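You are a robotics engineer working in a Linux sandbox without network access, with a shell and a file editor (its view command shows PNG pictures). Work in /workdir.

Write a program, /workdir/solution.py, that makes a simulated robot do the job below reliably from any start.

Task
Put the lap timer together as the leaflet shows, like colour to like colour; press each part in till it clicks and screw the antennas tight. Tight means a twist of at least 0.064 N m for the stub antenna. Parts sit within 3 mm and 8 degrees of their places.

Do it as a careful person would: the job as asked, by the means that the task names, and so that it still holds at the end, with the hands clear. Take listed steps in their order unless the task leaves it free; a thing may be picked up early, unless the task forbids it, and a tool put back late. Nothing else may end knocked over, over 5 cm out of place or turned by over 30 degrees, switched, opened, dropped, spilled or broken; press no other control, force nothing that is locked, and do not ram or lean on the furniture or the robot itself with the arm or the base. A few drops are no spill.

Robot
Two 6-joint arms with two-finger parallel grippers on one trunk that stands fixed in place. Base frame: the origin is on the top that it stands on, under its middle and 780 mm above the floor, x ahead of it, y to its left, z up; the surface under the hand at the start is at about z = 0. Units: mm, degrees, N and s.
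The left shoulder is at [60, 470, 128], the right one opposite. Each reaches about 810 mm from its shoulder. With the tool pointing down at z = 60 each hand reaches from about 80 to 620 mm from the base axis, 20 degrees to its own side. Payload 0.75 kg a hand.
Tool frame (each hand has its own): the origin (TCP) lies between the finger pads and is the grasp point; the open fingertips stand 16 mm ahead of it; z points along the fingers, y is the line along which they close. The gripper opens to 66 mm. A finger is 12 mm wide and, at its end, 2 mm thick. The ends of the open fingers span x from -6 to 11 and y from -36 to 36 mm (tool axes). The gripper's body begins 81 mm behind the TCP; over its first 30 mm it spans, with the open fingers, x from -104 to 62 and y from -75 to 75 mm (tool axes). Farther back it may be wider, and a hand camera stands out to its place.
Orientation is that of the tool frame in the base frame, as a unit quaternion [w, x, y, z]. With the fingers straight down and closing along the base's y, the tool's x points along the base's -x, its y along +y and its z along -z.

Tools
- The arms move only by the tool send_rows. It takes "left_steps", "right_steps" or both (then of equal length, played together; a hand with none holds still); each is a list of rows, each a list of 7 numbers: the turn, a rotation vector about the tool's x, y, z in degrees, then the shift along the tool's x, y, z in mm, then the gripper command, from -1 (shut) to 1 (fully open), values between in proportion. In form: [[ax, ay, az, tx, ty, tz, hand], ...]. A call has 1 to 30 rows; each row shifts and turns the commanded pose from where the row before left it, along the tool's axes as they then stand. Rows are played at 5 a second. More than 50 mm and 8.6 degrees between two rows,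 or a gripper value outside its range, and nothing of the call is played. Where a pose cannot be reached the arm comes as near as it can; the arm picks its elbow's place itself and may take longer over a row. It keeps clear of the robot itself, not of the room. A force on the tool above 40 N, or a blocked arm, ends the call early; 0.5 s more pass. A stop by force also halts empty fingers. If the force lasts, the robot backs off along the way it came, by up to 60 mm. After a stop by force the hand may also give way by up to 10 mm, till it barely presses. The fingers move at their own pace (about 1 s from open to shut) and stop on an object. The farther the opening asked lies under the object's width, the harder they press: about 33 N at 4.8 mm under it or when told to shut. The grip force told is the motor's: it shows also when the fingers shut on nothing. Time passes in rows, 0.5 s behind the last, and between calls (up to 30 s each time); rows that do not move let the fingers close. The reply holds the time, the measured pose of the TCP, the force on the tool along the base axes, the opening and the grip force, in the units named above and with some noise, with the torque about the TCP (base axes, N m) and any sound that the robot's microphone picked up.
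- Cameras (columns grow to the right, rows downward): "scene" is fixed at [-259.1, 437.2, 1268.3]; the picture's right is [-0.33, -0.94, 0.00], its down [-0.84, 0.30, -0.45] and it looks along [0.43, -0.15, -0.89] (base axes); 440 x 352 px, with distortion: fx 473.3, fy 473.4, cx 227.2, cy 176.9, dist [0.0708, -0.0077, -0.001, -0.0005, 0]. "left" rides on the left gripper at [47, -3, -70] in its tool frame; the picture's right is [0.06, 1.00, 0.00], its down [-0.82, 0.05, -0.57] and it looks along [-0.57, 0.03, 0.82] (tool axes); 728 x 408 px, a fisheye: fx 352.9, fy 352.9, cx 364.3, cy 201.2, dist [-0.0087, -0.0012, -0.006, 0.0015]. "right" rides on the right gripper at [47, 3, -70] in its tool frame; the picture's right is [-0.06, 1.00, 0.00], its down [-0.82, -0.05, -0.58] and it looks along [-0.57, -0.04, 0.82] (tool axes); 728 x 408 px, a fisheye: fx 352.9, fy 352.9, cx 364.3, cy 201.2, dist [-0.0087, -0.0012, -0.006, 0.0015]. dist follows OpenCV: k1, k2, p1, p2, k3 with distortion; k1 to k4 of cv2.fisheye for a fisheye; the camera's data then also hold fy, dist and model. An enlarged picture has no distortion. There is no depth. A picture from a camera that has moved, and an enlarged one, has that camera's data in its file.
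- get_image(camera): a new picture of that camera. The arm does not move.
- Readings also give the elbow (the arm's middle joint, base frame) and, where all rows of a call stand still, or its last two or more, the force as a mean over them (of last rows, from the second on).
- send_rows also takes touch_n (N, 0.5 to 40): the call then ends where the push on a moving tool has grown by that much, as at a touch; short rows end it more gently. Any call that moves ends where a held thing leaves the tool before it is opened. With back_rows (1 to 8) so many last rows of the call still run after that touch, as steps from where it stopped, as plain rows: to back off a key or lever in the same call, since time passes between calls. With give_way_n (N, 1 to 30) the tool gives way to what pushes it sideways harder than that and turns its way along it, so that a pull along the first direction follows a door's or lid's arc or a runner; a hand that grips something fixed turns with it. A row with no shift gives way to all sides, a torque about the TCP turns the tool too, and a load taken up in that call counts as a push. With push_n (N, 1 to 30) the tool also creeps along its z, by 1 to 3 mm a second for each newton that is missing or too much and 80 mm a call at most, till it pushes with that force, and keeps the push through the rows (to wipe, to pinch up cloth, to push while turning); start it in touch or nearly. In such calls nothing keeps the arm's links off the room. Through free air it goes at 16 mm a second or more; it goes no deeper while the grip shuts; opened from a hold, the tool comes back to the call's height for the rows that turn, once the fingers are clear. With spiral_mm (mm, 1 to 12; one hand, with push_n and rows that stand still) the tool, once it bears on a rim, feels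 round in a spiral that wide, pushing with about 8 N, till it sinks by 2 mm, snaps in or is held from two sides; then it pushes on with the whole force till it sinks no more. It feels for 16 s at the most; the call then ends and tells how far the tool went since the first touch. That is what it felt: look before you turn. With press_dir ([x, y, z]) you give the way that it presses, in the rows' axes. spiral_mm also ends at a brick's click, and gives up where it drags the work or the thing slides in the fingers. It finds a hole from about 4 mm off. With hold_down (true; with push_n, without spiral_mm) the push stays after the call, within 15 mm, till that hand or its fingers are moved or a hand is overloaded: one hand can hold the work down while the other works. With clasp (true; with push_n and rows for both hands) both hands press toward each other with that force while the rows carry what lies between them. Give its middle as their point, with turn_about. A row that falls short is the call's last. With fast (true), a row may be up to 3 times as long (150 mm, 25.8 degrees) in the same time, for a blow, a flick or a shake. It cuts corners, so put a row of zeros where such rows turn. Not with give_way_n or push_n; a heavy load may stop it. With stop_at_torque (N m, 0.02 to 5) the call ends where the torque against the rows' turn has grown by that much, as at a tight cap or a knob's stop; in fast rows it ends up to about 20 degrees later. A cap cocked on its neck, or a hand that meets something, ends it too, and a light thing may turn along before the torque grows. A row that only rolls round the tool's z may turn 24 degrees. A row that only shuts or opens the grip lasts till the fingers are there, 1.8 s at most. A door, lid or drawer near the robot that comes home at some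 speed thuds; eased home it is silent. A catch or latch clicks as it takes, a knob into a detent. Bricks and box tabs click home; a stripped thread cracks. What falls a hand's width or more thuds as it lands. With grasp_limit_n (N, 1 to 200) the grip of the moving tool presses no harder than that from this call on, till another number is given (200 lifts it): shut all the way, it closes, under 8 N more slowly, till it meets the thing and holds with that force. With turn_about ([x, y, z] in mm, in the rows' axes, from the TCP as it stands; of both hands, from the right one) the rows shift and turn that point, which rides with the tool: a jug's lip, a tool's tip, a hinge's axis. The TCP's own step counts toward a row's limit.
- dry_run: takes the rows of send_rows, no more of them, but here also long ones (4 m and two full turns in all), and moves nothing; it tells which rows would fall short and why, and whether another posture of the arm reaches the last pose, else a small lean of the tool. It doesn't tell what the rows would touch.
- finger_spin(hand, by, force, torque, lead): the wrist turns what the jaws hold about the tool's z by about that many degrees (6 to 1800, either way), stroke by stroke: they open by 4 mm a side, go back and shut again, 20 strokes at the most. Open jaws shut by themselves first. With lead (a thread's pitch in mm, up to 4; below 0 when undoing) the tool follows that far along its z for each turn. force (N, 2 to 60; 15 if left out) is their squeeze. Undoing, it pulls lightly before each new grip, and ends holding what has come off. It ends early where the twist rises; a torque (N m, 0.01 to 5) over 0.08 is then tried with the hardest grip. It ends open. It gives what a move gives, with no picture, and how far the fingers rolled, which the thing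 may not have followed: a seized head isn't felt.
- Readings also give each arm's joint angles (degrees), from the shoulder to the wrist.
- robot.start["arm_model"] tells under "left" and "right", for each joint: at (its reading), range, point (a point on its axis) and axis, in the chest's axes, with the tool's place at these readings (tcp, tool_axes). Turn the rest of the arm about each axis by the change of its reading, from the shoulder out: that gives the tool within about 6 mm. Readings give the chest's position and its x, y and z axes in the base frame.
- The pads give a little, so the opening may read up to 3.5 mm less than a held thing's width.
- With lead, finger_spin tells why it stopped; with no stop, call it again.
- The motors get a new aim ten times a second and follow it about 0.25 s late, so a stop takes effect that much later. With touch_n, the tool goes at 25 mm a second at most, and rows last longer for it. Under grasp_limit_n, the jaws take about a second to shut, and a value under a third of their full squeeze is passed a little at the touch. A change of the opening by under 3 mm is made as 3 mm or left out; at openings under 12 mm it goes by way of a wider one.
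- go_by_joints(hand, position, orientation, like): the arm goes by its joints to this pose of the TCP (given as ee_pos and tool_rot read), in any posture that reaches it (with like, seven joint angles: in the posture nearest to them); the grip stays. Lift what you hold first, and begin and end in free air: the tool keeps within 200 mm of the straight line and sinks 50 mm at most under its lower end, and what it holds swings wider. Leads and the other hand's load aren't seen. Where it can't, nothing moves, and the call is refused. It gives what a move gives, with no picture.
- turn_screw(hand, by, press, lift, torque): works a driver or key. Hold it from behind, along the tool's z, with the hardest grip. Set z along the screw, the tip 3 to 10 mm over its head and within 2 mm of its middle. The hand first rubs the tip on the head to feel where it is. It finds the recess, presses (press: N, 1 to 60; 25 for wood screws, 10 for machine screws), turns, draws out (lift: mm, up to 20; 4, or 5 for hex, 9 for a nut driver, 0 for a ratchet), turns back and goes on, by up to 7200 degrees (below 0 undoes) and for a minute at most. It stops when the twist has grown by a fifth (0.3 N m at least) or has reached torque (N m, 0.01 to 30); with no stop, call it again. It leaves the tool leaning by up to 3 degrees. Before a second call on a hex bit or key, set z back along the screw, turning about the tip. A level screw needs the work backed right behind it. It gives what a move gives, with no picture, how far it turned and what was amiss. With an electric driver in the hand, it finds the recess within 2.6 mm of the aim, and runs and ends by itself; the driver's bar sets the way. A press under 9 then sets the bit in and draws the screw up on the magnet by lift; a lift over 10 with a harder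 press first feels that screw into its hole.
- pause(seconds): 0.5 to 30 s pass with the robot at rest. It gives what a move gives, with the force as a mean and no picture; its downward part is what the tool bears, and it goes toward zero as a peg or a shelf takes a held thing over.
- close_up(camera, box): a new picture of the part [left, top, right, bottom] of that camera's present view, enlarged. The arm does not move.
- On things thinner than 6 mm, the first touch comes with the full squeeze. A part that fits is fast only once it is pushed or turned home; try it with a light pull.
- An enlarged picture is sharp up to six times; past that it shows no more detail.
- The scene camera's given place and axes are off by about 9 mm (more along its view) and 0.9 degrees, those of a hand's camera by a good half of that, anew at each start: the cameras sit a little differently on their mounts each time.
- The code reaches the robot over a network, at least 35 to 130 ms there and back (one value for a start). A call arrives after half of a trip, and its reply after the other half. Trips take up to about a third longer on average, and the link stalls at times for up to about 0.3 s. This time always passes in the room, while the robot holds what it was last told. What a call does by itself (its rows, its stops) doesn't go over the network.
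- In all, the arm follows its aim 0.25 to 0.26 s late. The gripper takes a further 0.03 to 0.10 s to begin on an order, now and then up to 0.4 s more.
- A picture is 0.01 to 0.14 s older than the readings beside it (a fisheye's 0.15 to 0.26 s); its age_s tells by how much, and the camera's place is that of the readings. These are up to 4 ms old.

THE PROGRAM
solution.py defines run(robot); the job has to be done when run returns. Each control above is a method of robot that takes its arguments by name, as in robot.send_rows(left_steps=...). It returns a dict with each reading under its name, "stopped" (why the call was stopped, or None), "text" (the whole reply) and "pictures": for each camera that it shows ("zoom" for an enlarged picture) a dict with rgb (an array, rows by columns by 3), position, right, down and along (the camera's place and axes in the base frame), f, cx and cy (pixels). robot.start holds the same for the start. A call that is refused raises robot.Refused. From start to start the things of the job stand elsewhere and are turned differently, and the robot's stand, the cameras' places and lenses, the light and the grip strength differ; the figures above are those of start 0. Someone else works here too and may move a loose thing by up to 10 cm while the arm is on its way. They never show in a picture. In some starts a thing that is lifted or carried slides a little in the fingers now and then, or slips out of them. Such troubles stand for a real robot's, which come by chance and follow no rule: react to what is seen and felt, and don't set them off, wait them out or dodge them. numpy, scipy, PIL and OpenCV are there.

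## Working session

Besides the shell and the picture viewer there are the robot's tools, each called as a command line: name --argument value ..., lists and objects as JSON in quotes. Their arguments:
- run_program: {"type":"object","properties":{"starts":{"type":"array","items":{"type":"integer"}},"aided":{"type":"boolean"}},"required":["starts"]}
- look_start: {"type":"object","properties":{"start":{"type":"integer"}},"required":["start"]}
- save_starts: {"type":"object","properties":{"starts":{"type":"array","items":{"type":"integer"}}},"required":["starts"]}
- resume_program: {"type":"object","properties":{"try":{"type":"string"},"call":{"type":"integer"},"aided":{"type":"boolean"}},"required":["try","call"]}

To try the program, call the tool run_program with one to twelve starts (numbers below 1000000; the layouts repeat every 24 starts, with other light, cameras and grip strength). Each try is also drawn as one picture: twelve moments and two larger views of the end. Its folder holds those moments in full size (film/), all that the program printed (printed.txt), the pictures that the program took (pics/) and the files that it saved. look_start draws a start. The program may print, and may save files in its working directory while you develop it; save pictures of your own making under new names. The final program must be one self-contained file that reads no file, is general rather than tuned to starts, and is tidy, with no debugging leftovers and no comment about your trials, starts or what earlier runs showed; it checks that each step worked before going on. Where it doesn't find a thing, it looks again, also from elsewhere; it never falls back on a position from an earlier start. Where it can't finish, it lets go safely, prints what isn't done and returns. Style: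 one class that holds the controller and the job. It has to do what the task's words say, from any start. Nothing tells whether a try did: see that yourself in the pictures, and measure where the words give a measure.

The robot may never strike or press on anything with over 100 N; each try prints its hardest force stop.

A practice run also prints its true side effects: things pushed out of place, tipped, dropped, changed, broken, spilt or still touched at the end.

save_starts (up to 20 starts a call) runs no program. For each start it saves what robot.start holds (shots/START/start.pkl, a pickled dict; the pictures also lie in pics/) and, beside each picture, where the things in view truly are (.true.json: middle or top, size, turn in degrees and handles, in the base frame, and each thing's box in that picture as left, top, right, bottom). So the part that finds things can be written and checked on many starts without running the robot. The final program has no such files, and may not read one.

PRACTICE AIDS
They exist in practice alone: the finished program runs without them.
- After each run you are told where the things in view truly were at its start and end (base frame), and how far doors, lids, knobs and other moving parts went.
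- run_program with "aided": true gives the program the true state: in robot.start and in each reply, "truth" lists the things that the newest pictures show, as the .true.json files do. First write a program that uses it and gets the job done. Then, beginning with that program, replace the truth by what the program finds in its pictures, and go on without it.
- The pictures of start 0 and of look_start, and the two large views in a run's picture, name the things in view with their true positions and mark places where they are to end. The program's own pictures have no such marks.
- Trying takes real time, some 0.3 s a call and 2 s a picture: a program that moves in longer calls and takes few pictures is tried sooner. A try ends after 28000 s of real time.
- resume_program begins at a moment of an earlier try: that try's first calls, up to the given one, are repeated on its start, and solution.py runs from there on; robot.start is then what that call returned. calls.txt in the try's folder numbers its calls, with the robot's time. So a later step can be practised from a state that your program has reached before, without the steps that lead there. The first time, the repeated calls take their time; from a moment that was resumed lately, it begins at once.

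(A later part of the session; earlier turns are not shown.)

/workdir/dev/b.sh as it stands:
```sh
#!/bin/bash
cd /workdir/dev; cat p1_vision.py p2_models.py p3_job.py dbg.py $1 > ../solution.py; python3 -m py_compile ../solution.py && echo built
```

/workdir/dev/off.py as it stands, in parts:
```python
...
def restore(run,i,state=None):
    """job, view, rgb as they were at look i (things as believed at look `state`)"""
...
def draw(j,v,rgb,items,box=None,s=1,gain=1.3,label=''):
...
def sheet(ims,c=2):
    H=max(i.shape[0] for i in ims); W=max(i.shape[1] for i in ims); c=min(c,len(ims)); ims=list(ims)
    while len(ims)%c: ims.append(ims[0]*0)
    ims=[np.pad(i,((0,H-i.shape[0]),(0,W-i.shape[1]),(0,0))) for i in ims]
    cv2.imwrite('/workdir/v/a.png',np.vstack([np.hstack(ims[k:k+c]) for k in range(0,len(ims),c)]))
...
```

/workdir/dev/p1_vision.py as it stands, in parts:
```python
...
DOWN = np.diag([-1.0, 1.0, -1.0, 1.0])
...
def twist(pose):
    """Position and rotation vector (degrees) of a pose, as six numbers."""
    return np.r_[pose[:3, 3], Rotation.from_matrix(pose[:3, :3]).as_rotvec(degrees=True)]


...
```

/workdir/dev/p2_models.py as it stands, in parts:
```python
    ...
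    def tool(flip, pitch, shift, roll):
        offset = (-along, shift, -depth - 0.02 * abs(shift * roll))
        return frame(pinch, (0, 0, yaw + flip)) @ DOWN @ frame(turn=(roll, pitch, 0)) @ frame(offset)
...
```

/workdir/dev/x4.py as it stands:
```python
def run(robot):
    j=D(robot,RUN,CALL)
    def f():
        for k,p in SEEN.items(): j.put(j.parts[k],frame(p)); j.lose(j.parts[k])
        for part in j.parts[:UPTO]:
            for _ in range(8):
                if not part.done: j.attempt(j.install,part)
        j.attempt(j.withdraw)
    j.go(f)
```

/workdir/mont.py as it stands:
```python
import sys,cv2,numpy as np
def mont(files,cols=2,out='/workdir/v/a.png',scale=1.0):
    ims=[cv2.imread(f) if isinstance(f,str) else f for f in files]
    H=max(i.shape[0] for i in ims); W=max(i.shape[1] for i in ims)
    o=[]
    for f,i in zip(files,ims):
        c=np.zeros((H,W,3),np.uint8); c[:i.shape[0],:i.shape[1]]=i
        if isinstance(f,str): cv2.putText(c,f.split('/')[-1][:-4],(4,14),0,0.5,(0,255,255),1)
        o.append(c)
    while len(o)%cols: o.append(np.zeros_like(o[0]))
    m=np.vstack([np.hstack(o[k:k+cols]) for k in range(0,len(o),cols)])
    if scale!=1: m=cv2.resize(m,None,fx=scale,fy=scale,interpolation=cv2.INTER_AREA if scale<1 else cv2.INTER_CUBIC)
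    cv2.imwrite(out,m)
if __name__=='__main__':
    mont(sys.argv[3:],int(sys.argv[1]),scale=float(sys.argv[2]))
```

```bash
cd /workdir/dev && cat p2_models.py
```

```text
# The hand and the things of the job

SLOTS = dict(red=57, yellow=19, green=-19, blue=-57)
RACK_SLOTS = dict(yellow=69, blue=23, red=-23, green=-69)
POSTS = ((66, 69), (22, 23), (-22, -23), (-66, -69))
HOLDERS = (39, -39)
AIMS = ((0, 0), (0, 0), (-0.7, 0), (0.7, 0), (0, 0.7), (0, -0.7), (1, 1), (-1, -1), (1, -1), (-1, 1))
PITCHES = (0, 12, -12, 24, -24, 35, -35, 45, -45)


def finger_solids(width):
    """The two fingers, in the tool's frame; only their ends count in a fit."""
    tip = [(x, y, 16) for x in (8.9, -1.1) for y in (-0.1, 1.6)]
    middle = [(x, y, -20) for x in (16, -14.1) for y in (3.5, 17.8)]
    root = [(x, y, z) for x in (24, -26) for y in (7, 29) for z in (-52, -73)]
    return [(np.array([(x, side * (width / 2 + y), z) for x, y, z in points]), "black", weight)
            for side in (-1, 1) for points, weight in ((tip + middle, 1), (middle + root, 0))]


@lru_cache
def hand_points(width):
    """Points on the whole hand, in the tool's frame."""
    body = (block(-2, 0, 66, 152, -110, -73), block(51, 0, 22, 44, -92, -70), block(-75, 0, 80, 44, -143, -97))
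    return skin(shape(finger_solids(width) + [(points, "black", 0) for points in body]))


def thing(name, solids, keys=(), rests=(((0, 0, 0), 360),), **details):
    """A thing with its pose on what carries it (on; None is the desk).

    keys are the colour, middle and area of patches to spot it by. rests are the turns in which it can lie, each with
    the span of headings that look different; it may rock by some degrees from them. A round thing has an axis.
    berth is the extra room that the hand leaves to a thing whose place is only roughly known.
    A part is looked at from its stations and then goes in along its path, shifted by one of its aims; these count
    from the mouth of its seat, which lies by entry above the seat.
    """
    model = shape(solids)
    rests = [(lifted(frame(turn=turn), -apply(frame(turn=turn), model.points)[:, 2].min()), span) for turn, span in rests]
    usual = dict(name=name, model=model, keys=list(keys), rests=rests, rock=4, axis=None, berth=0, cradle=None,
                 pose=None, on=None, missing=True, last_seen=None, seen_close=None, tried=[], laid=0, done=False,
                 box=NEAR, stations=((0, 0, 30), (0, 0, 14), (0, 0, 7)), path=(frame((0, 0, 1.5)), frame((0, 0, -3.5))),
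                 aims=AIMS, slop=2.5, feet=[(0, 0, 0)], threaded=False)
    return SimpleNamespace(**{**usual, **details})


def rested(part, pose):
    """The pose of a part; where it cannot rock, a tilt near that of one of its rests is taken to be just that."""
    tilt = angle(pose[:3, 2], UP)
    change = min((angle(rest[:3, 2], UP) - tilt for rest, _ in part.rests), key=abs)
    if part.rock > 1 or abs(change) > 8:
        return pose
    middle = apply(pose, part.keys[0][1])
    return frame(middle, change * unit(np.cross(UP, pose[:3, 2]))) @ frame(-middle) @ pose


def grips(pinch, depth, opening, yaw=0, pitches=PITCHES, shifts=(0,), rolls=(0,), along=1.0, cost=0.0):
    """Ways to pinch a part at a point: the tool's pose in the part's frame before and after the fingers shut."""
    def tool(flip, pitch, shift, roll):
        offset = (-along, shift, -depth - 0.02 * abs(shift * roll))
        return frame(pinch, (0, 0, yaw + flip)) @ DOWN @ frame(turn=(roll, pitch, 0)) @ frame(offset)
    return [SimpleNamespace(open=tool(flip, pitch, shift, roll), shut=tool(flip, pitch, 0, 0),
                            opening=min(66, opening + 2 * abs(shift)),
                            cost=cost + 0.05 * pitch ** 2 + 0.05 * shift ** 2 + 0.3 * roll ** 2)
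            for flip, pitch, shift, roll in product((0, 180), pitches, shifts, rolls)]


def lying_grips(height, depth, opening):
    """Grips with the very fingertips, for an upright part that has come to lie on the desk."""
    return grips((0, 0, height), depth, opening, pitches=(38, -38, 45, -45, 52, -52, 90, -90), along=3.9, cost=-60)


def timer_base():
    """The base has its origin on the desk under its middle, and x towards the antenna posts."""
    solids = [(block(0.5, 0, 148.6, 172, 3, 10, 5, 0.85), "grey", 0.3),
              (block(59.4, 0, 30.8, 172, 10, 26.8, 5, 0.85), "grey", 0.5),
              (block(-17.3, 0, 104, 163, 10, 12.9), "board", 0),
              (block(-14.6, 27, 10.1, 58.6, 12.9, 20.35, 0.4, 0.4), "white", 1),
              (block(-14.6, 19, 3.45, 36.5, 20.33, 20.37), "hole", 1),
              (block(-14.6, 47, 3.45, 12.5, 20.33, 20.37), "hole", 1),
              (lathe(-13.6, -51, [(10, 12.9), (10, 19.25)]), "white", 1),
              (lathe(-13.6, -51, [(4.35, 19.23), (4.35, 19.27)]), "hole", 1)]
    solids += [(block(x, 0, 3, 166, 10, 16.5), "grey", 0) for x in (-69.8, 35.2)]
    solids += [(block(-17.3, y, 108, 3, 10, 16.5), "grey", 0) for y in (-81.5, 81.5)]
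    for colour, y in SLOTS.items():
        solids += [(block(18.4, y, 10.1, 24.5, 12.9, 20.35, 0.4, 0.4), colour, 1),
                   (block(18.4, y, 3.48, 18.5, 20.33, 20.37), "hole", 1)]
    for y, _ in POSTS:
        solids += [(lathe(62.45, y, [(4.7, 26.8), (4.7, 28.45)], 12), "gold", 0.5),
                   (lathe(62.45, y, [(3, 28.45), (3, 35), (2, 36)], 12), "gold", 1)]
    for y in HOLDERS:
        solids += [(block(-51.5, y, 24.8, 71.8, 12.9, 14.55), "black", 0),
                   (block(-51.5, y - 34.5, 24.8, 2.8, 14.55, 28.65, 0.4, 0.4), "red", 1),
                   (block(-51.5, y + 34.5, 24.8, 2.8, 14.55, 28.65), "black", 0)]
        solids += [(block(-51.5, y + at, a, b, 14.55, 14.6), "white", 1)
                   for at, a, b in ((-13.85, 1.8, 8.5), (-13.85, 8.5, 1.8), (14.05, 1.8, 10))]
    base = thing("base", solids, [("blue", (18.4, SLOTS["blue"], 19), 300)])
    base.rests = [(frame(), 360)]
    return base


def parts_rack():
    holes = [lathe(79.5, y, [(6.9, 13.98), (6.9, 14.02)]) for _, y in POSTS] + [block(-32, 42, 4, 54, 13.98, 14.02)]
    holes += [block(-79, y, 4, 19.3, 13.98, 14.02) for y in RACK_SLOTS.values()]
    return thing("rack", [(block(0, 0, 199.7, 189.8, 0, 14, 6, 0.8), "rack", 0.2)] + [(hole, "hole", 0.6) for hole in holes])


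def leaflet():
    """The standing leaflet has its origin under the middle of its front foot."""
    wedge = np.array([(x, y, z) for x, z in ((0, 0), (134, 265), (193, 0)) for y in (-210, 210)])
    return thing("leaflet", [(wedge, "white", 0)], berth=12)


def wall():
    return thing("wall", [(block(100, 0, 200, 2400, 0, 900), "white", 0)], berth=7)


def robot_body(x, y):
    """The trunk, and the plate and the column under the shoulder at x, y."""
    plate = apply(frame((x, y, 0), (0, 0, 22.5)), lathe(0, 0, [(111, 0), (111, 10)], 8))
    solids = plate, lathe(x, y, [(70, 0), (70, 160)], 8), lathe(0, 0, [(70, 0), (70, 600)], 8)
    return thing("robot", [(points, "black", 0) for points in solids], pose=frame())


def keep_out(x, y):
    """The space round the shoulder at x, y that the arm refuses to enter."""
    return thing("keep-out", [(lathe(x, y, [(117, 0), (117, 83)], 20), "black", 0)], pose=frame())


def card(colour):
    """A receiver card; like the other upright parts, it has its origin at the end that goes in."""
    solids = [(np.vstack([block(0, 0, 8.7, 25.8, 31, 39, 1, 1), block(0, 0, 6.7, 23.8, 30, 31)]), colour, 0.35),
              (block(0, 0, 2.8, 25.7, 9, 30), colour, 1), (block(0, 0, 9, 19.6, 12.2, 29.4, 0.3, 0.3), "silver", 1),
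              (block(0, 0, 2.8, 18, 0, 9), colour, 0.5)]
    ways = grips((0, 0, 35), 8, 42) + lying_grips(34, 15, 38)
    return thing(f"{colour} card", solids, [(colour, (0, 0, 35), 300)], [((0, 90, 0), 360), ((90, 0, 0), 360)],
                 turns=[spin(0), spin(180)], grips=ways, size=26,
                 seat=frame((18.4, SLOTS[colour], 11.35)), entry=9, push=18, cradle=frame((-79, RACK_SLOTS[colour], 5)))


def processor():
    solids = [(block(0, 0, 2.8, 57.7, 9, 37.7), "pcb", 1), (block(-2.9, 11, 5.75, 25.9, 12, 34.5), "black", 0.25),
              (block(-2, -16.1, 4, 15.5, 22, 34), "silver", 0.5),
              (block(0, -8, 2.8, 36, 0, 9), "gold", 0), (block(0, 20, 2.8, 12, 0, 9), "gold", 0)]
    ways = grips((0, 0, 32), 9, 66) + lying_grips(30, 18, 66)
    return thing("processor", solids, [("pcb", (0, 0, 24), 1000)], [((0, 90, 0), 360), ((127.3, 0, 127.3), 360)],
                 turns=[spin(0)], grips=ways, size=58,
                 seat=frame((-14.6, 27, 11.35)), entry=9, push=20, cradle=frame((-32, 42, 5)))


def beeper():
    """The beeper may stand on either end, lean or lie. It hardly shows against the board, so it is first held beside it."""
    solids = [(lathe(0, 0, [(11, 9), (11, 21), (10.2, 22)]), "black", 1),
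              (lathe(0, 0, [(3.2, 0), (4, 1), (4, 9)]), "black", 0.6), (lathe(0, 0, [(1.4, 21.98), (1.4, 22.02)], 12), "vent", 2.5)]
    ways = grips((0, 0, 16), 10, 42, pitches=range(-108, 109, 12))
    ways += grips((0, 0, 16), 12, 31, pitches=range(-108, 109, 12), cost=10)
    ways += grips((0, 0, 14), 14, 36, pitches=(134, -134, 141, -141), along=3.9)
    rests = [((0, 0, 0), 1), ((0, 51, 0), 360), ((0, 90, 0), 360), ((0, 180, 0), 1)]
    return thing("beeper", solids, [("black", (0, 0, 15), 520)], rests,
                 axis=2, rock=1, stations=((0, -80, 40), (0, 0, 30), (0, 0, 14), (0, 0, 7)),
                 turns=[spin(a) for a in range(0, 360, 15)], grips=ways, size=22,
                 seat=frame((-13.6, -51, 10.25)), entry=9, push=20)


def cell(y):
    """A cell has its origin in its middle, and its red end towards -y. It is slid in aslant, against the black plate.

    Where it lies close beside something, one finger grazes it on the way down.
    """
    solids = moved([(lathe(0, 0, [(9, -22.3), (9, 31.8), (8.3, 32.5)]), "purple", 1),
                    (lathe(0, 0, [(8.2, -32.5), (9.1, -31.6), (9.1, -22.3)]), "red", 1)], frame(turn=(-90, 0, 0)))
    path = [frame((0, along, height), (tilt, 0, 0)) for along, height, tilt in ((-2, 5, -8), (-2, -0.5, -8), (4, -0.5, -8), (4, -6, 0))]
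    kinds = (11, 40, (0,), 0), (13, 27, (0,), 4), (13, 20, (4, -4), 14)
    ways = [way for at in (0, 13, -13, 25, -25) for depth, opening, shifts, cost in kinds
            for way in grips((0, at, 0), depth, opening, 90, shifts=shifts, cost=cost + 100 * abs(at))]
    return thing("cell", solids, [("purple", (0, 4.5, 0), 1000)], axis=1, path=path, feet=[(0, -32, 0), (0, 32, 0)],
                 turns=[frame(turn=(0, a, 0)) for a in range(-40, 41, 8)], grips=ways, size=18,
                 seat=frame((-51.5, y, 23.55)), entry=14, push=26)


def hood():
    """The hood hides the base from the camera, so it is first held to one side. It goes on corner first."""
    solids = [(block(0, 0, 114, 172, 0, 46.5, 4.2, 1.8), "cream", 1), (block(0, 0, 15, 63.4, 46.5, 64, 2.8, 1.8), "orange", 1)]
    solids += [(block(0, side * y, 58.5, 1.9, 46.48, 46.52), "hole", 1) for side in (-1, 1) for y in range(48, 73, 6)]
    ways = grips((0, 0, 57), 9, 40, 90, (0, 10, -10), (0, 10, -10, 19, -19), (0, 7, -7))
    path = [frame(spot, (2, -3, 0)) for spot in ((-6, -4.5, 8), (-6, -4.5, 0.7), (4, 6, 0.7))] + [frame((3, 4.5, -4.5))]
    return thing("hood", solids, [("orange", (0, 0, 60), 1300)], [((0, 0, 0), 180)], box=WIDE,
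                 stations=((-85, -30, 56), (-5, 0, 52), (-5, 0, 8), (-8, 0, 8)), path=path, aims=((0, 0), (0, 2.5), (0, -2.5)), slop=7,
                 turns=[spin(0), spin(180)], grips=ways, size=16, seat=frame((-17.3, 0, 10.5)), entry=6, push=28)


def antenna(y, rack_y):
    solids = [(lathe(0, 0, [(4.95, 34), (8.05, 38.5), (8.05, 65.8), (6.07, 70)]), "black", 1),
              (lathe(0, 0, [(5.25, 11.3), (4.95, 34)]), "black", 1), (lathe(0, 0, [(6.4, 0), (6.4, 10.8)]), "brass", 1),
              (lathe(0, 0, [(6.4, 10.8), (6.1, 11.3)]), "gold", 0.5)]
    keys = [("black", (0, 0, 46), 700), ("gold", (0, 0, 5.5), 110)]
    ways = grips((0, 0, 60), 8, 34, along=0) + lying_grips(54, 12, 30)
    return thing("antenna", solids, keys, [((0, 88, 0), 360), ((0, 0, 0), 1)], axis=2,
                 turns=[spin(a) for a in range(0, 360, 15)], grips=ways, size=16,
                 seat=frame((62.45, y, 28.2)), entry=7.8, push=4, threaded=True, cradle=frame((79.5, rack_y, 4.5)))
```

```bash
cd /workdir/dev && ./b.sh x4.py; echo "RUN,CALL,SEEN,UPTO='057_start128',296,{},8" >> ../solution.py; tail -3 ../solution.py; ls ../runs | tail -15
```

```text
built
        j.attempt(j.withdraw)
    j.go(f)
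RUN,CALL,SEEN,UPTO='057_start128',296,{},8
055_start122
055_start123
056_start123
057_start124
057_start125
057_start126
057_start127
057_start128
057_start129
057_start130
057_start131
057_start132
057_start133
057_start134
057_start135
```

resume_program --try "057_start128" --call 296

```text
start 128: the program ran to its end; ended at 541 s after 67 calls; force stops 0; side effects: none; picture: runs/058_start128/film.png
truly, at the start (base frame, mm): red receiver card middle [193.0, 42.0, 24.0], turned -90.0 degrees; yellow receiver card middle [193.0, 134.0, 24.0], turned -90.0 degrees; green receiver card middle [193.0, -4.0, 24.0], turned -90.0 degrees; blue receiver card middle [193.0, 88.0, 24.0], turned -90.0 degrees; processor card middle [238.0, 107.0, 24.0], turned -90.0 degrees; round beeper middle [240.0, 15.0, 16.0], turned -90.0 degrees; purple cell middle [186.0, 178.0, 9.0], turned -175.0 degrees; purple cell middle [152.0, 8.0, 9.0], turned 78.0 degrees; timer hood middle [332.0, 549.0, 32.0], turned 82.0 degrees; stub antenna middle [353.0, 134.0, 39.0], turned -90.0 degrees; stub antenna middle [353.0, 88.0, 39.0], turned -90.0 degrees; stub antenna middle [353.0, 42.0, 39.0], turned -90.0 degrees; stub antenna middle [353.0, -4.0, 39.0], turned -90.0 degrees; charger start key middle [501.0, -473.0, 42.0], slid to -0.0 (shut 0.0, open 2.0); charger mode dial middle [509.0, -534.0, 49.0], turned to 0.0 degrees (shut 0.0, open 270.0); charging tile middle [409.0, -498.0, 3.0], turned -90.0 degrees
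truly, at the end (base frame, mm): red receiver card middle [310.0, 352.0, 32.0], turned -93.0 degrees; yellow receiver card middle [310.0, 314.0, 31.0], turned -91.0 degrees; green receiver card middle [308.0, 276.0, 32.0], turned -91.0 degrees; blue receiver card middle [307.0, 238.0, 32.0], turned -91.0 degrees; processor card middle [275.0, 323.0, 31.0], turned -91.0 degrees; round beeper middle [275.0, 245.0, 23.0], turned -19.0 degrees; purple cell middle [240.0, 336.0, 23.0], turned -91.0 degrees; purple cell middle [238.0, 258.0, 23.0], turned -91.0 degrees; timer hood middle [332.0, 549.0, 32.0], turned 82.0 degrees; stub antenna middle [353.0, 136.0, 39.0], turned -91.0 degrees; stub antenna middle [352.0, 90.0, 39.0], turned -91.0 degrees; stub antenna middle [352.0, 44.0, 39.0], turned -91.0 degrees; stub antenna middle [351.0, -2.0, 39.0], turned -91.0 degrees; spare motor middle [312.0, -453.0, 20.0], turned -35.0 degrees; flight battery middle [367.0, -350.0, 19.0], turned -90.0 degrees; spare motor middle [305.0, -497.0, 20.0], turned -110.0 degrees
truly, parts that move: charger start key slides from 0 (shut) to 2 (open) mm: -0 at the start, -0 to -0 on the way, -0 at the end; charger mode dial turns from 0 (shut) to 270 (open) degrees: 0 at the start, 0 to 0 on the way, 0 at the end
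Trouble: the hand did not get to the cell.
Trouble: the hand did not get to the cell.
```

```bash
cd /workdir/runs/058_start128 && cut -c1-190 dbg.txt | head -90
```

```text
===== cell #296 p0
   travelled 3s #298 t 430.3 tool [299.6 289.6 206.5  -0.1  -0.4 -34.9] F [-3.98, 3.14, -2.89] T [-0.15, -0.11, 0.0] w 65.9 elb 469.1
    p0 base 0.75 452 [295.7 296.5  -3.4] lean [-3.5 -0.4] rise 0.0  
    p0 rack 0.81 406 [268.1  71.   -3.1] lean [-3.7 -0.4] rise 0.1  
    p0 seek cell 0.66 [145.3  10.9   7.    0.2   1.5 165.8] 0s
   grip cost 120  tool [149.1  11.2  19.4  12.9  11.5  75.1] open 27 5.4s
   travelled 6s #300 t 440.9 tool [174.7   7.1  99.3  12.6  10.6  75.2] F [-2.93, 8.53, -1.57] T [-0.16, -0.09, 0.01] w 26.7 elb 272.0
    p1 base 0.72 195 [302.8 288.3  -3.8] lean [-3.8  1. ] rise 0.6  
    p1 rack 0.44 289 [275.   59.7  -4.4] lean [-3.8  1. ] rise 0.6 multi 0.44 
    p2 seek cell 0.94 [151.6  11.1   2.   -0.8   1.9 166.1] 0s
   grip cost 85  tool [155.3  11.5  14.5  12.1  11.2  75.5] open 27 0.6s
   travelled 2s #303 t 444.2 tool [178.4   7.5  93.7  12.8  11.   75.5] F [3.73, -11.19, -0.17] T [0.17, 0.0, -0.03] w 26.7 elb 275.1
    p3 sight 0.95/344 [151.8  10.2   3.5  -0.9   1.7 165.7]
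    p4 sight 0.92/395 [152.   10.4   3.6  -0.9   1.8 165.5]
      BEARS [0.7, 1.8, 18.9] #310
    p5 sight 0.89/435 [151.7  10.3   3.6  -1.2  -0.6 164.6]
    reached [-0.   1.9 15.3]
TROUBLE the hand did not get to the cell
===== cell #312 p6
   grip cost 249 DETOUR tool [ 146.2  -15.3   16.9  -15.8   21.7 -103.7] open 28 5.9s
   travelled 9s #314 t 466.0 tool [ 178.6  -25.5  108.4  -15.9   20.5 -103.7] F [-3.92, 11.97, -1.95] T [-0.13, -0.11, 0.05] w 26.7 elb 238.0
    p6 base 1.00 0 [302.8 288.3  -3.8] lean [-3.8  1. ] rise 0.6  
    p6 rack 0.79 515 [274.4  64.4  -2.4] lean [-3.8  1.1] rise 0.4  
    p7 seek cell 0.97 [151.2   8.9   2.4   1.2   6.7 167.7] 0s
   grip cost 162  tool [ 151.     9.1   16.   -15.8   11.2 -101.9] open 28 0.4s
   travelled 1s #317 t 468.4 tool [ 174.5    8.    87.7  -16.    12.  -102.1] F [3.0, -8.96, -1.11] T [0.12, 0.14, -0.03] w 26.7 elb 283.0
    p8 sight 0.88/337 [151.    7.8   2.6   0.7   3.7 165.8]
    p9 sight 0.87/415 [152.1   7.1   4.4   0.6   2.6 165.3]
      BEARS [0.9, 0.3, 15.4] #323
    p10 sight 0.86/449 [152.3   7.4   4.9   0.5   2.2 165.3]
    reached [ 1.  -1.2 13.2]
TROUBLE the hand did not get to the cell
===== cell #325 p11
   grip cost 343  tool [155.   10.8  17.2  -2.   16.9  75.6] open 27 4.2s
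   travelled 8s #327 t 487.4 tool [173.9  25.2 103.7  -2.5  17.4  75.5] F [2.54, -7.99, -0.49] T [0.02, 0.06, 0.01] w 26.2 elb 333.0
    p11 base 0.67 219 [303.2 286.4  -4.7] lean [-3.9  1. ] rise 0.6  
    p11 rack 0.45 332 [272.2  61.   -3.7] lean [-3.9  1. ] rise 0.6 multi 0.45 
    p12 seek cell 0.98 [149.9   8.9   4.9  -8.    3.7 165.5] 0s
   grip cost 320  tool [149.2  13.3  17.8  -0.4  18.5  75.9] open 28 0.6s
   travelled 2s #330 t 490.8 tool [170.   28.5 101.8  -0.9  18.7  76.4] F [0.32, -0.81, 1.98] T [-0.1, -0.13, 0.0] w 29.2 elb 334.2
    p13 sight 0.99/353 [149.6   8.1   5.1  -8.    3.  165. ]
    p14 sight 0.99/424 [149.9   7.6   5.5  -8.2   1.9 164.7]
      BEARS [-1.0, -2.5, 14.1] #339
    p15 sight 0.89/485 [149.8   6.9   6.   -8.3   1.  164.5]
    reached [-1.7 -1.   1.7]
   grip #341 t 502.2 tool [149.6  12.3  16.3   0.7  17.2  75.3] F [-0.91, -0.81, 7.82] T [-0.28, 0.02, 0.03] w 17.0 elb 289.9
   travelled 11s #345 t 512.6 tool [240.5 255.7  79.2  11.4   8.7 -93. ] F [0.47, -0.76, 2.48] T [0.15, 0.11, 0.09] w 17.0 elb 421.0
    p16 base 0.62 274 [298.2 290.2  -5. ] lean [-2.7  0.1] rise -0.8  
       held 0.64 0.78/13 [ -1.9  -0.1 -10.1 -21.5   3.4  87.4] miss [-2.9  3.7 28.7] h 29.4
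    p17 base 0.62 230 [298.2 289.9  -5.3] lean [-2.6  0.2] rise -0.6  
       held 0.77 0.77/5 [ -2.   -0.   -9.6 -20.9   4.   87.5] miss [ 0.9  0.3 13.7] h 14.3
    p18 base 0.64 236 [297.9 290.5  -5.4] lean [-2.6  0.3] rise -0.7  
       held 0.75 0.75/13 [ -2.   -0.   -9.6 -20.8   4.1  87.5] miss [ 0.7 -0.   6.9] h 6.9
      peck from [-0.3 -1.9  5.5] #351
    p19 base 0.62 217 [297.5 290.1  -5.5] lean [-2.5  0.3] rise -0.7  
       held 0.74 0.74/13 [ -2.   -0.1  -9.6 -20.9   4.   87.5] miss [-0.4  1.1 -5.3] h -5.0
   before #355 t 525.1 tool [241.9 253.7  41.3   8.6   7.6 -95.2] F [-2.8, 1.2, 1.0] T [-0.23, -0.01, 0.07] w 17.0 elb 408.1
   ! call 356 ['heard: snap', "stopped in row 20: touch"]
   pushed #357 t 532.3 tool [241.9 252.9  30.8   8.9   6.6 -95. ] F [-0.09, 0.31, -0.47] T [-0.12, -0.08, -0.05] w 17.0 elb 404.0
    p20 base 0.82 303 [298.4 291.3  -5.1] lean [-2.7  0.4] rise -1.1  
    seat 0.97 331 [-51.4 -38.5  24.2   2.7  16.    0.8] off 0.8
   travelled 4s #363 t 541.1 tool [369.8 400.3 263.   -2.2   9.6  -0.8] F [-5.53, 1.19, -3.77] T [0.02, -0.17, 0.01] w 24.0 elb 458.7
FZ [-5.  -5.   0.1 14.4 17.6 18.9]
WALL 615 {'send_rows': 108, 'close_up': 33} cpu 28 calls 363 pics 21 t 541.1
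```

```bash
cd /workdir/dev && cat off.py | head -70
```

```text
"""offline harness: replays recorded survey pictures"""
import sys,pickle,json,glob,time
sys.path.insert(0,'/workdir')
from mont import mont
exec(''.join(open('/workdir/dev/'+f).read() for f in('p1_vision.py','p2_models.py','p3_job.py')))
np.set_printoptions(precision=1,suppress=True,linewidth=170)
def truth(n):
    T=json.load(open(glob.glob('/workdir/shots/%d/pics/*scene*.true.json'%(n%24))[0])); return T if isinstance(T,list) else T.get('things',T)
def picture(l): return dict(rgb=l['rgb'],right=l['told'][:3,0],down=l['told'][:3,1],along=l['told'][:3,2],position=l['told'][:3,3],f=l['f'],cx=l['centre'][0],cy=l['centre'][1])
class Fake:
    def __init__(s,n,log): s.start=pickle.load(open('/workdir/shots/%d/start.pkl'%n,'rb')); s.log=log; s.queue=[]
    def close_up(s,camera,box): return dict(pictures=dict(zoom=picture(s.log[s.queue.pop(0)])))
def overlay(view,rgb,items,box=None,s=1,gain=1.3):
    x,y,w,h=box or (0,0,*view.size)
    im=cv2.resize(cv2.convertScaleAbs(rgb[y:y+h,x:x+w,::-1],alpha=gain),None,fx=s,fy=s,interpolation=cv2.INTER_CUBIC)
    for k,(M,p) in enumerate(items):
        m=outline(view,M,p,[t for i,t in enumerate(items) if i!=k])
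        for q in (project(view,apply(p,m.points))-(x,y)+0.5)*s-0.5: cv2.circle(im,(int(q[0]*8),int(q[1]*8)),6,(255,255,0),-1,cv2.LINE_AA,3)
    return im
_logs={}
def getlog(run):
    if run not in _logs: _logs[run]=pickle.load(open(glob.glob('/workdir/runs/'+run+'*/log.pkl')[0],'rb'))
    return _logs[run]
def restore(run,i,state=None):
    """job, view, rgb as they were at look i (things as believed at look `state`)"""
    log=getlog(run); l=log[i]; j=LapTimerJob(Fake(0,[]))
    j.read,j.lean,j.rise,j.mount,j.gain,j.width=l['read'],l['lean'],l['rise'],l['mount'],l['gain'],l['width']
    j.hold=l.get('hold'); j.levels=[(j.read,j.lean,j.rise)]; j.reply=dict(j.reply); j.reply['left_joint angles']=l['q']
    T=log[i if state is None else state]['things']; items=[j.base,j.rack,*j.parts,*j.room]
    for it,(n,p,on) in zip(items,T):
        on=dict(hand=j.hand,base=j.base,rack=j.rack).get(on)
        j.put(it,p,on if p is not None else None); it.seen_close=p
    rgb=np.ascontiguousarray(cv2.imdecode(l['pic']['rgb'],1)[...,::-1]); v=make_view(dict(l['pic'],rgb=rgb),j.gain)
    v.camera,v.fingers=j.tool@j.mount,shape(finger_solids(j.width)); return j,v,rgb
def draw(j,v,rgb,items,box=None,s=1,gain=1.3,label=''):
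    x,y,w,h=box or (0,0,*v.size)
    im=cv2.resize(cv2.convertScaleAbs(rgb[y:y+h,x:x+w,::-1],alpha=gain),None,fx=s,fy=s,interpolation=cv2.INTER_CUBIC if s>=1 else cv2.INTER_AREA)
    for it in items:
        p=inv(v.camera)@j.pose_of(it); m=outline(v,j.whole(it),p,j.backdrop(v,it)); px=project(v,apply(p,m.points))
        if not len(px): continue
        o,st=match(v,m,px,2)
        for q,good in zip((px-(x,y)+0.5)*s-0.5,(st>0.5)&(abs(o)<1.5)): cv2.circle(im,(int(q[0]*8),int(q[1]*8)),6,(255,255,0) if good else (255,0,255),-1,cv2.LINE_AA,3)
    cv2.putText(im,label,(3,14),0,0.5,(0,255,255),1); return im
def sheet(ims,c=2):
    H=max(i.shape[0] for i in ims); W=max(i.shape[1] for i in ims); c=min(c,len(ims)); ims=list(ims)
    while len(ims)%c: ims.append(ims[0]*0)
    ims=[np.pad(i,((0,H-i.shape[0]),(0,W-i.shape[1]),(0,0))) for i in ims]
    cv2.imwrite('/workdir/v/a.png',np.vstack([np.hstack(ims[k:k+c]) for k in range(0,len(ims),c)]))
def after(run,i,items=None,**k):
    """picture i with the outlines as they were believed after it had been used"""
    j,v,rgb=restore(run,i); j2,_,_=restore(run,i+1)
    j.lean,j.rise=j2.lean,j2.rise; j.base.pose=j2.base.pose; j.rack.pose=j2.rack.pose; v.camera=j.tool@j.mount
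    if j2.held and j.held: j.held.pose=j2.held.pose
    return draw(j,v,rgb,items(j) if items else [j.base]+([j.held] if j.held else []),label='p%d'%i,**k)
```

```bash
cd /workdir/dev && cat > t60.py <<'E'
from off import *
ims=[]
for i in (4,5,9,10):
    j,v,rgb=restore('058',i); print(i,twist(j.tool@DOWN),j.width,v.size)
    ims.append(draw(j,v,rgb,[j.parts[7],j.rack],s=0.75,label='p%d'%i))
sheet(ims)
E
python3 t60.py
```

```text
4 [161.    7.9  43.7  11.5  11.3  75. ] 26.7 [728 728]
5 [160.9   9.2  30.5  11.7  11.2  75.7] 25.7 [728 728]
9 [ 157.3    5.9   41.1  -13.8   12.6 -103.8] 26.7 [728 728]
10 [ 156.4    5.1   30.9  -13.2   13.  -103.2] 28.4 [728 728]
```

View /workdir/v/a.png

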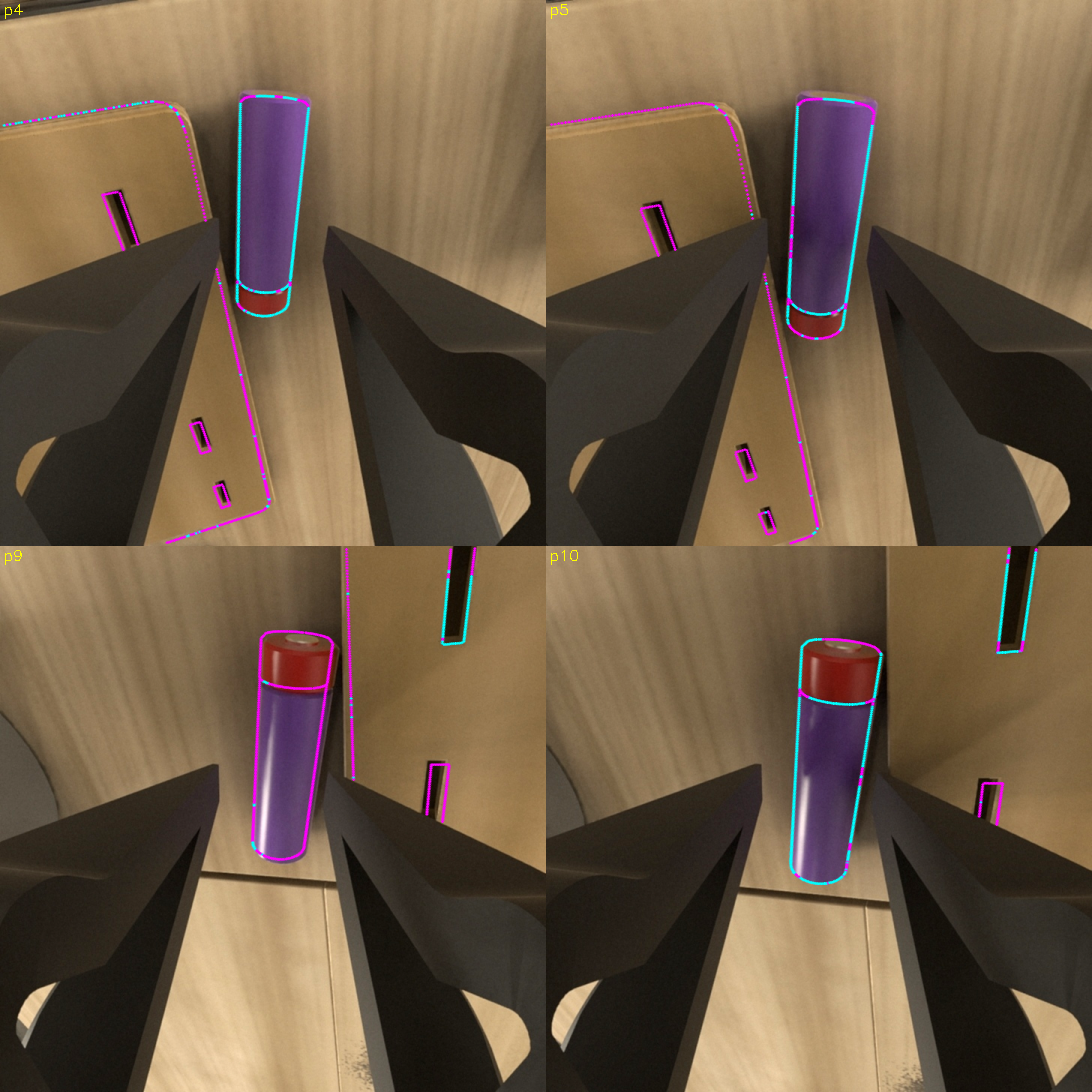

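```bash
cd /workdir/runs/057_start133 && grep -n "=====\|TROUBLE" dbg.txt | head -30; awk '/===== green/{c++} c>=1' dbg.txt | cut -c1-200 | head -60; cat /workdir/dev/x6.py
```

```text
29:===== red card #10 p5
55:===== yellow card #39 p13
81:===== green card #69 p21
95:TROUBLE the green card slipped out of the fingers
96:===== green card #90 p25
121:TROUBLE the green card lies so that it cannot be gripped
122:===== green card #102 p31
135:TROUBLE the green card lies so that it cannot be gripped
136:===== green card #108 p34
149:TROUBLE the green card lies so that it cannot be gripped
150:===== green card #114 p37
175:TROUBLE the green card lies so that it cannot be gripped
176:===== green card #126 p43
189:TROUBLE the green card lies so that it cannot be gripped
190:===== green card #132 p46
203:TROUBLE the green card lies so that it cannot be gripped
204:===== green card #138 p49
217:TROUBLE the green card lies so that it cannot be gripped
===== green card #69 p21
   grip cost 8  tool [211.7   7.6  48.    0.    0.    0.1] open 42 0.0s
   travelled 5s #72 t 109.5 tool [212.3   8.1 104.1  -0.7  -0.8   0.2] F [-0.11, -0.24, 1.85] T [0.18, -0.04, 0.04] w 41.8 elb 285.8
    p21 rack 0.77 361 [290.5  76.7   0.3] lean [-1.3 -0.9] rise 3.7  
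    p21 sight 0.87/202 [-79.  -69.1   5.   -0.1   0.1   0.1]
    p22 rack 0.73 318 [291.1  76.4   0.2] lean [-1.3 -0.9] rise 3.3  
    p22 sight 0.87/255 [-78.9 -69.1   5.1  -0.1   0.   -0. ]
    p23 rack 0.78 321 [290.8  76.7   0.2] lean [-1.1 -0.7] rise 3.3  
    p23 sight 0.90/329 [-78.9 -69.    5.5  -0.   -0.   -0. ]
    p24 rack 0.78 323 [290.4  76.8   0.3] lean [-1.2 -0.6] rise 3.2  
    p24 sight 0.91/323 [-78.8 -69.    5.5   0.   -0.   -0. ]
    reached [-0.5  0.1 -0. ]
   grip #84 t 121.3 tool [212.9   6.6  50.8  -0.2   0.2   0.2] F [-0.1, 0.34, -1.03] T [-0.13, -0.08, 0.01] w 24.8 elb 270.9
   ! call 88 ['stopped in row 5: the held thing left the tool']
TROUBLE the green card slipped out of the fingers
===== green card #90 p25
   travelled 3s #91 t 134.6 tool [312.4 273.  198.8   0.2   1.  -34.5] F [0.82, -0.76, -3.26] T [-0.23, -0.12, 0.01] w 66.1 elb 454.0
    p25 base 0.83 621 [294.2 290.9   0.4] lean [-1.6 -0.5] rise -0.3  
    p25 rack 0.79 467 [287.8  78.5   0.6] lean [-1.3 -0.4] rise -0.6  
    p25 seek green card 0.39 [310.4 273.5  15.2  -0.3  -0.9   0.1] 1s
   travelled 4s #93 t 138.8 tool [311.6 273.3 201.6  -0.1  -0.1  34.6] F [3.4, -2.65, 0.25] T [0.09, 0.19, -0.03] w 66.1 elb 456.9
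    p26 base 0.82 660 [294.  291.1   0.5] lean [-1.2 -0.5] rise -0.4  
    p26 rack 0.64 434 [288.2  77.8   0.7] lean [-1.2 -0.4] rise -0.7  
    p26 seek green card 0.34 [316.9 298.5  16.8  74.1  66.  -73.7] 1s
   travelled 4s #95 t 143.5 tool [311.7 272.9 202.2   0.   -0.5 -69.6] F [1.37, -1.21, -0.6] T [-0.08, 0.02, 0.05] w 66.1 elb 456.9
    p27 base 0.76 552 [294.5 292.1   0.5] lean [-1.5 -0.3] rise -0.3  
    p27 rack 0.83 369 [287.8  80.3   0.7] lean [-1.4 -0.2] rise -0.6  
    p27 seek green card 0.42 [328.8 305.3  32.8  89.  -13.3 -11.7] 1s
   travelled 2s #97 t 146.8 tool [300.5 289.7 200.1  -0.1   0.3 -35.9] F [4.98, -3.84, 1.98] T [0.16, 0.14, -0.01] w 66.1 elb 468.0
    p28 base 0.83 641 [293.4 291.1   0.4] lean [-1.6 -0.4] rise -0.4  
    p28 rack 0.80 463 [287.   78.8   0.5] lean [-1.5 -0.3] rise -0.5  
    p28 seek green card 0.30 [ 254.4   82.3   26.9    1.2 -125.9 -125.9] 1s
   travelled 3s #99 t 150.2 tool [199.9 161.7 205.7   0.3  -0.2 -34.4] F [-2.22, 4.68, -2.64] T [-0.18, 0.02, 0.01] w 66.1 elb 434.1
    p29 base 0.85 577 [294.  291.6   0.3] lean [-1.9 -0.2] rise 3.5  
    p29 rack 0.78 559 [287.6  76.    0.7] lean [-1.9 -0.2] rise 3.5  
    p29 seek green card 0.38 [ 325.9  247.3   26.9   13.9 -120.3 -120.2] 1s
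   travelled 2s #101 t 153.5 tool [299.5  28.1 198.9   0.4   0.2 -35.2] F [-4.28, 7.65, -3.04] T [-0.21, -0.03, 0.01] w 66.1 elb 286.0
    p30 base 0.76 524 [295.3 291.5   0.5] lean [-1.5 -0.5] rise 2.5  
    p30 rack 0.62 551 [289.   76.    0.4] lean [-1.6 -0.7] rise 2.0  
    p30 seek green card 0.78 [324.8 295.2  25.6  90.1  -1.5  -1.6] 1s
TROUBLE the green card lies so that it cannot be gripped
===== green card #102 p31
   travelled 4s #103 t 160.2 tool [325.6 294.5 193.3   0.    0.7 -34.7] F [5.42, -3.47, 1.89] T [0.13, 0.14, 0.0] w 66.1 elb 456.1
    p31 base 0.82 568 [293.3 291.6   0.5] lean [-1.6 -0.2] rise -0.3  
    p31 rack 0.73 421 [287.1  79.    0.5] lean [-1.4 -0.2] rise -0.5  
    p31 seek green card 0.53 [310.2 271.5  15.4 -22.2  -1.3   0.9] 1s
   travelled 3s #105 t 164.5 tool [324.  295.4 197.8   0.1   0.3  34.5] F [1.74, -0.94, -2.9] T [-0.2, -0.15, -0.03] w 66.1 elb 458.9
    p32 base 0.84 602 [292.9 291.6   0.3] lean [-1.3 -0. ] rise -0.4  
    p32 rack 0.69 489 [286.9  78.   -0. ] lean [-1.5 -0. ] rise -0.2  
    p32 seek green card 0.53 [309.2 273.7  15.1  -0.1  -2.   -0.3] 0s
   travelled 4s #107 t 169.1 tool [323.9 295.6 199.3  -0.2   0.2 -69.8] F [0.22, -0.4, -3.11] T [-0.12, -0.06, 0.03] w 66.1 elb 458.9
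    p33 base 0.80 544 [293.2 292.1   0.4] lean [-1.5  0. ] rise -0.4  
    p33 rack 0.85 300 [287.2  79.6   0.6] lean [-1.5 -0. ] rise -0.5  
    p33 seek green card 0.60 [329.2 306.6  33.1  88.9 -14.7 -13.6] 0s
TROUBLE the green card lies so that it cannot be gripped
===== green card #108 p34
   travelled 4s #109 t 175.2 tool [331.1 304.8 201.7  -0.2  -0.5 -35.1] F [3.92, -2.96, 1.14] T [0.04, 0.15, 0.04] w 66.1 elb 461.0
    p34 base 0.78 571 [292.8 291.5   0.5] lean [-1.6  0. ] rise -0.3  
    p34 rack 0.76 404 [286.8  78.8   0.6] lean [-1.4  0. ] rise -0.4  
    p34 seek green card 0.49 [310.1 271.3  15.4 -22.   -1.2   1. ] 1s
class Drop(D):
    def line_up(s,p):
        if not any(p is q for q in s.dropped) and p.name in s.names:
            s.dropped.append(p); f=s.rng.uniform(0,0.9)**1.5
            up=lifted(s.tool,s.rng.uniform(15,45)); s.move(up)
            to=(s.base.pose@p.seat)[:3,3]-up[:3,3]; to[2]=0
            if f>0.1: s.travel(frame(f*to+(0,0,20))@up)
            say('DROP at %.2f'%f,twist(s.pose_of(p)))
            s.send([[0.]*6+[min(1,(p.size+5)/33-1)]]*3); s.set_grip(0); say('   truth',s.truth(p.name.split()[0]))
            s.check_grip()
        return super().line_up(p)
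    def run(s):
        s.park_right_arm(); s.survey()
        for k,part in enumerate(s.parts):
            for _ in range(5):
                if not part.done: s.attempt(s.install,part)
            if not part.done:
                say('GAVE UP',part.name); print('GAVE UP',part.name)
                if s.held: s.attempt(s.set_down)
        s.attempt(s.withdraw)
def run(robot):
    j=Drop(robot); j.dropped=[]; j.rng=np.random.default_rng(int(abs(robot.start['left_ee_pos'][0]*10+robot.start['right_ee_pos'][1]*1000)))
    j.names=('red card','green card','processor','beeper','hood','antenna'); j.dropped+=j.antennas[1:3]; j.go(j.run)
```

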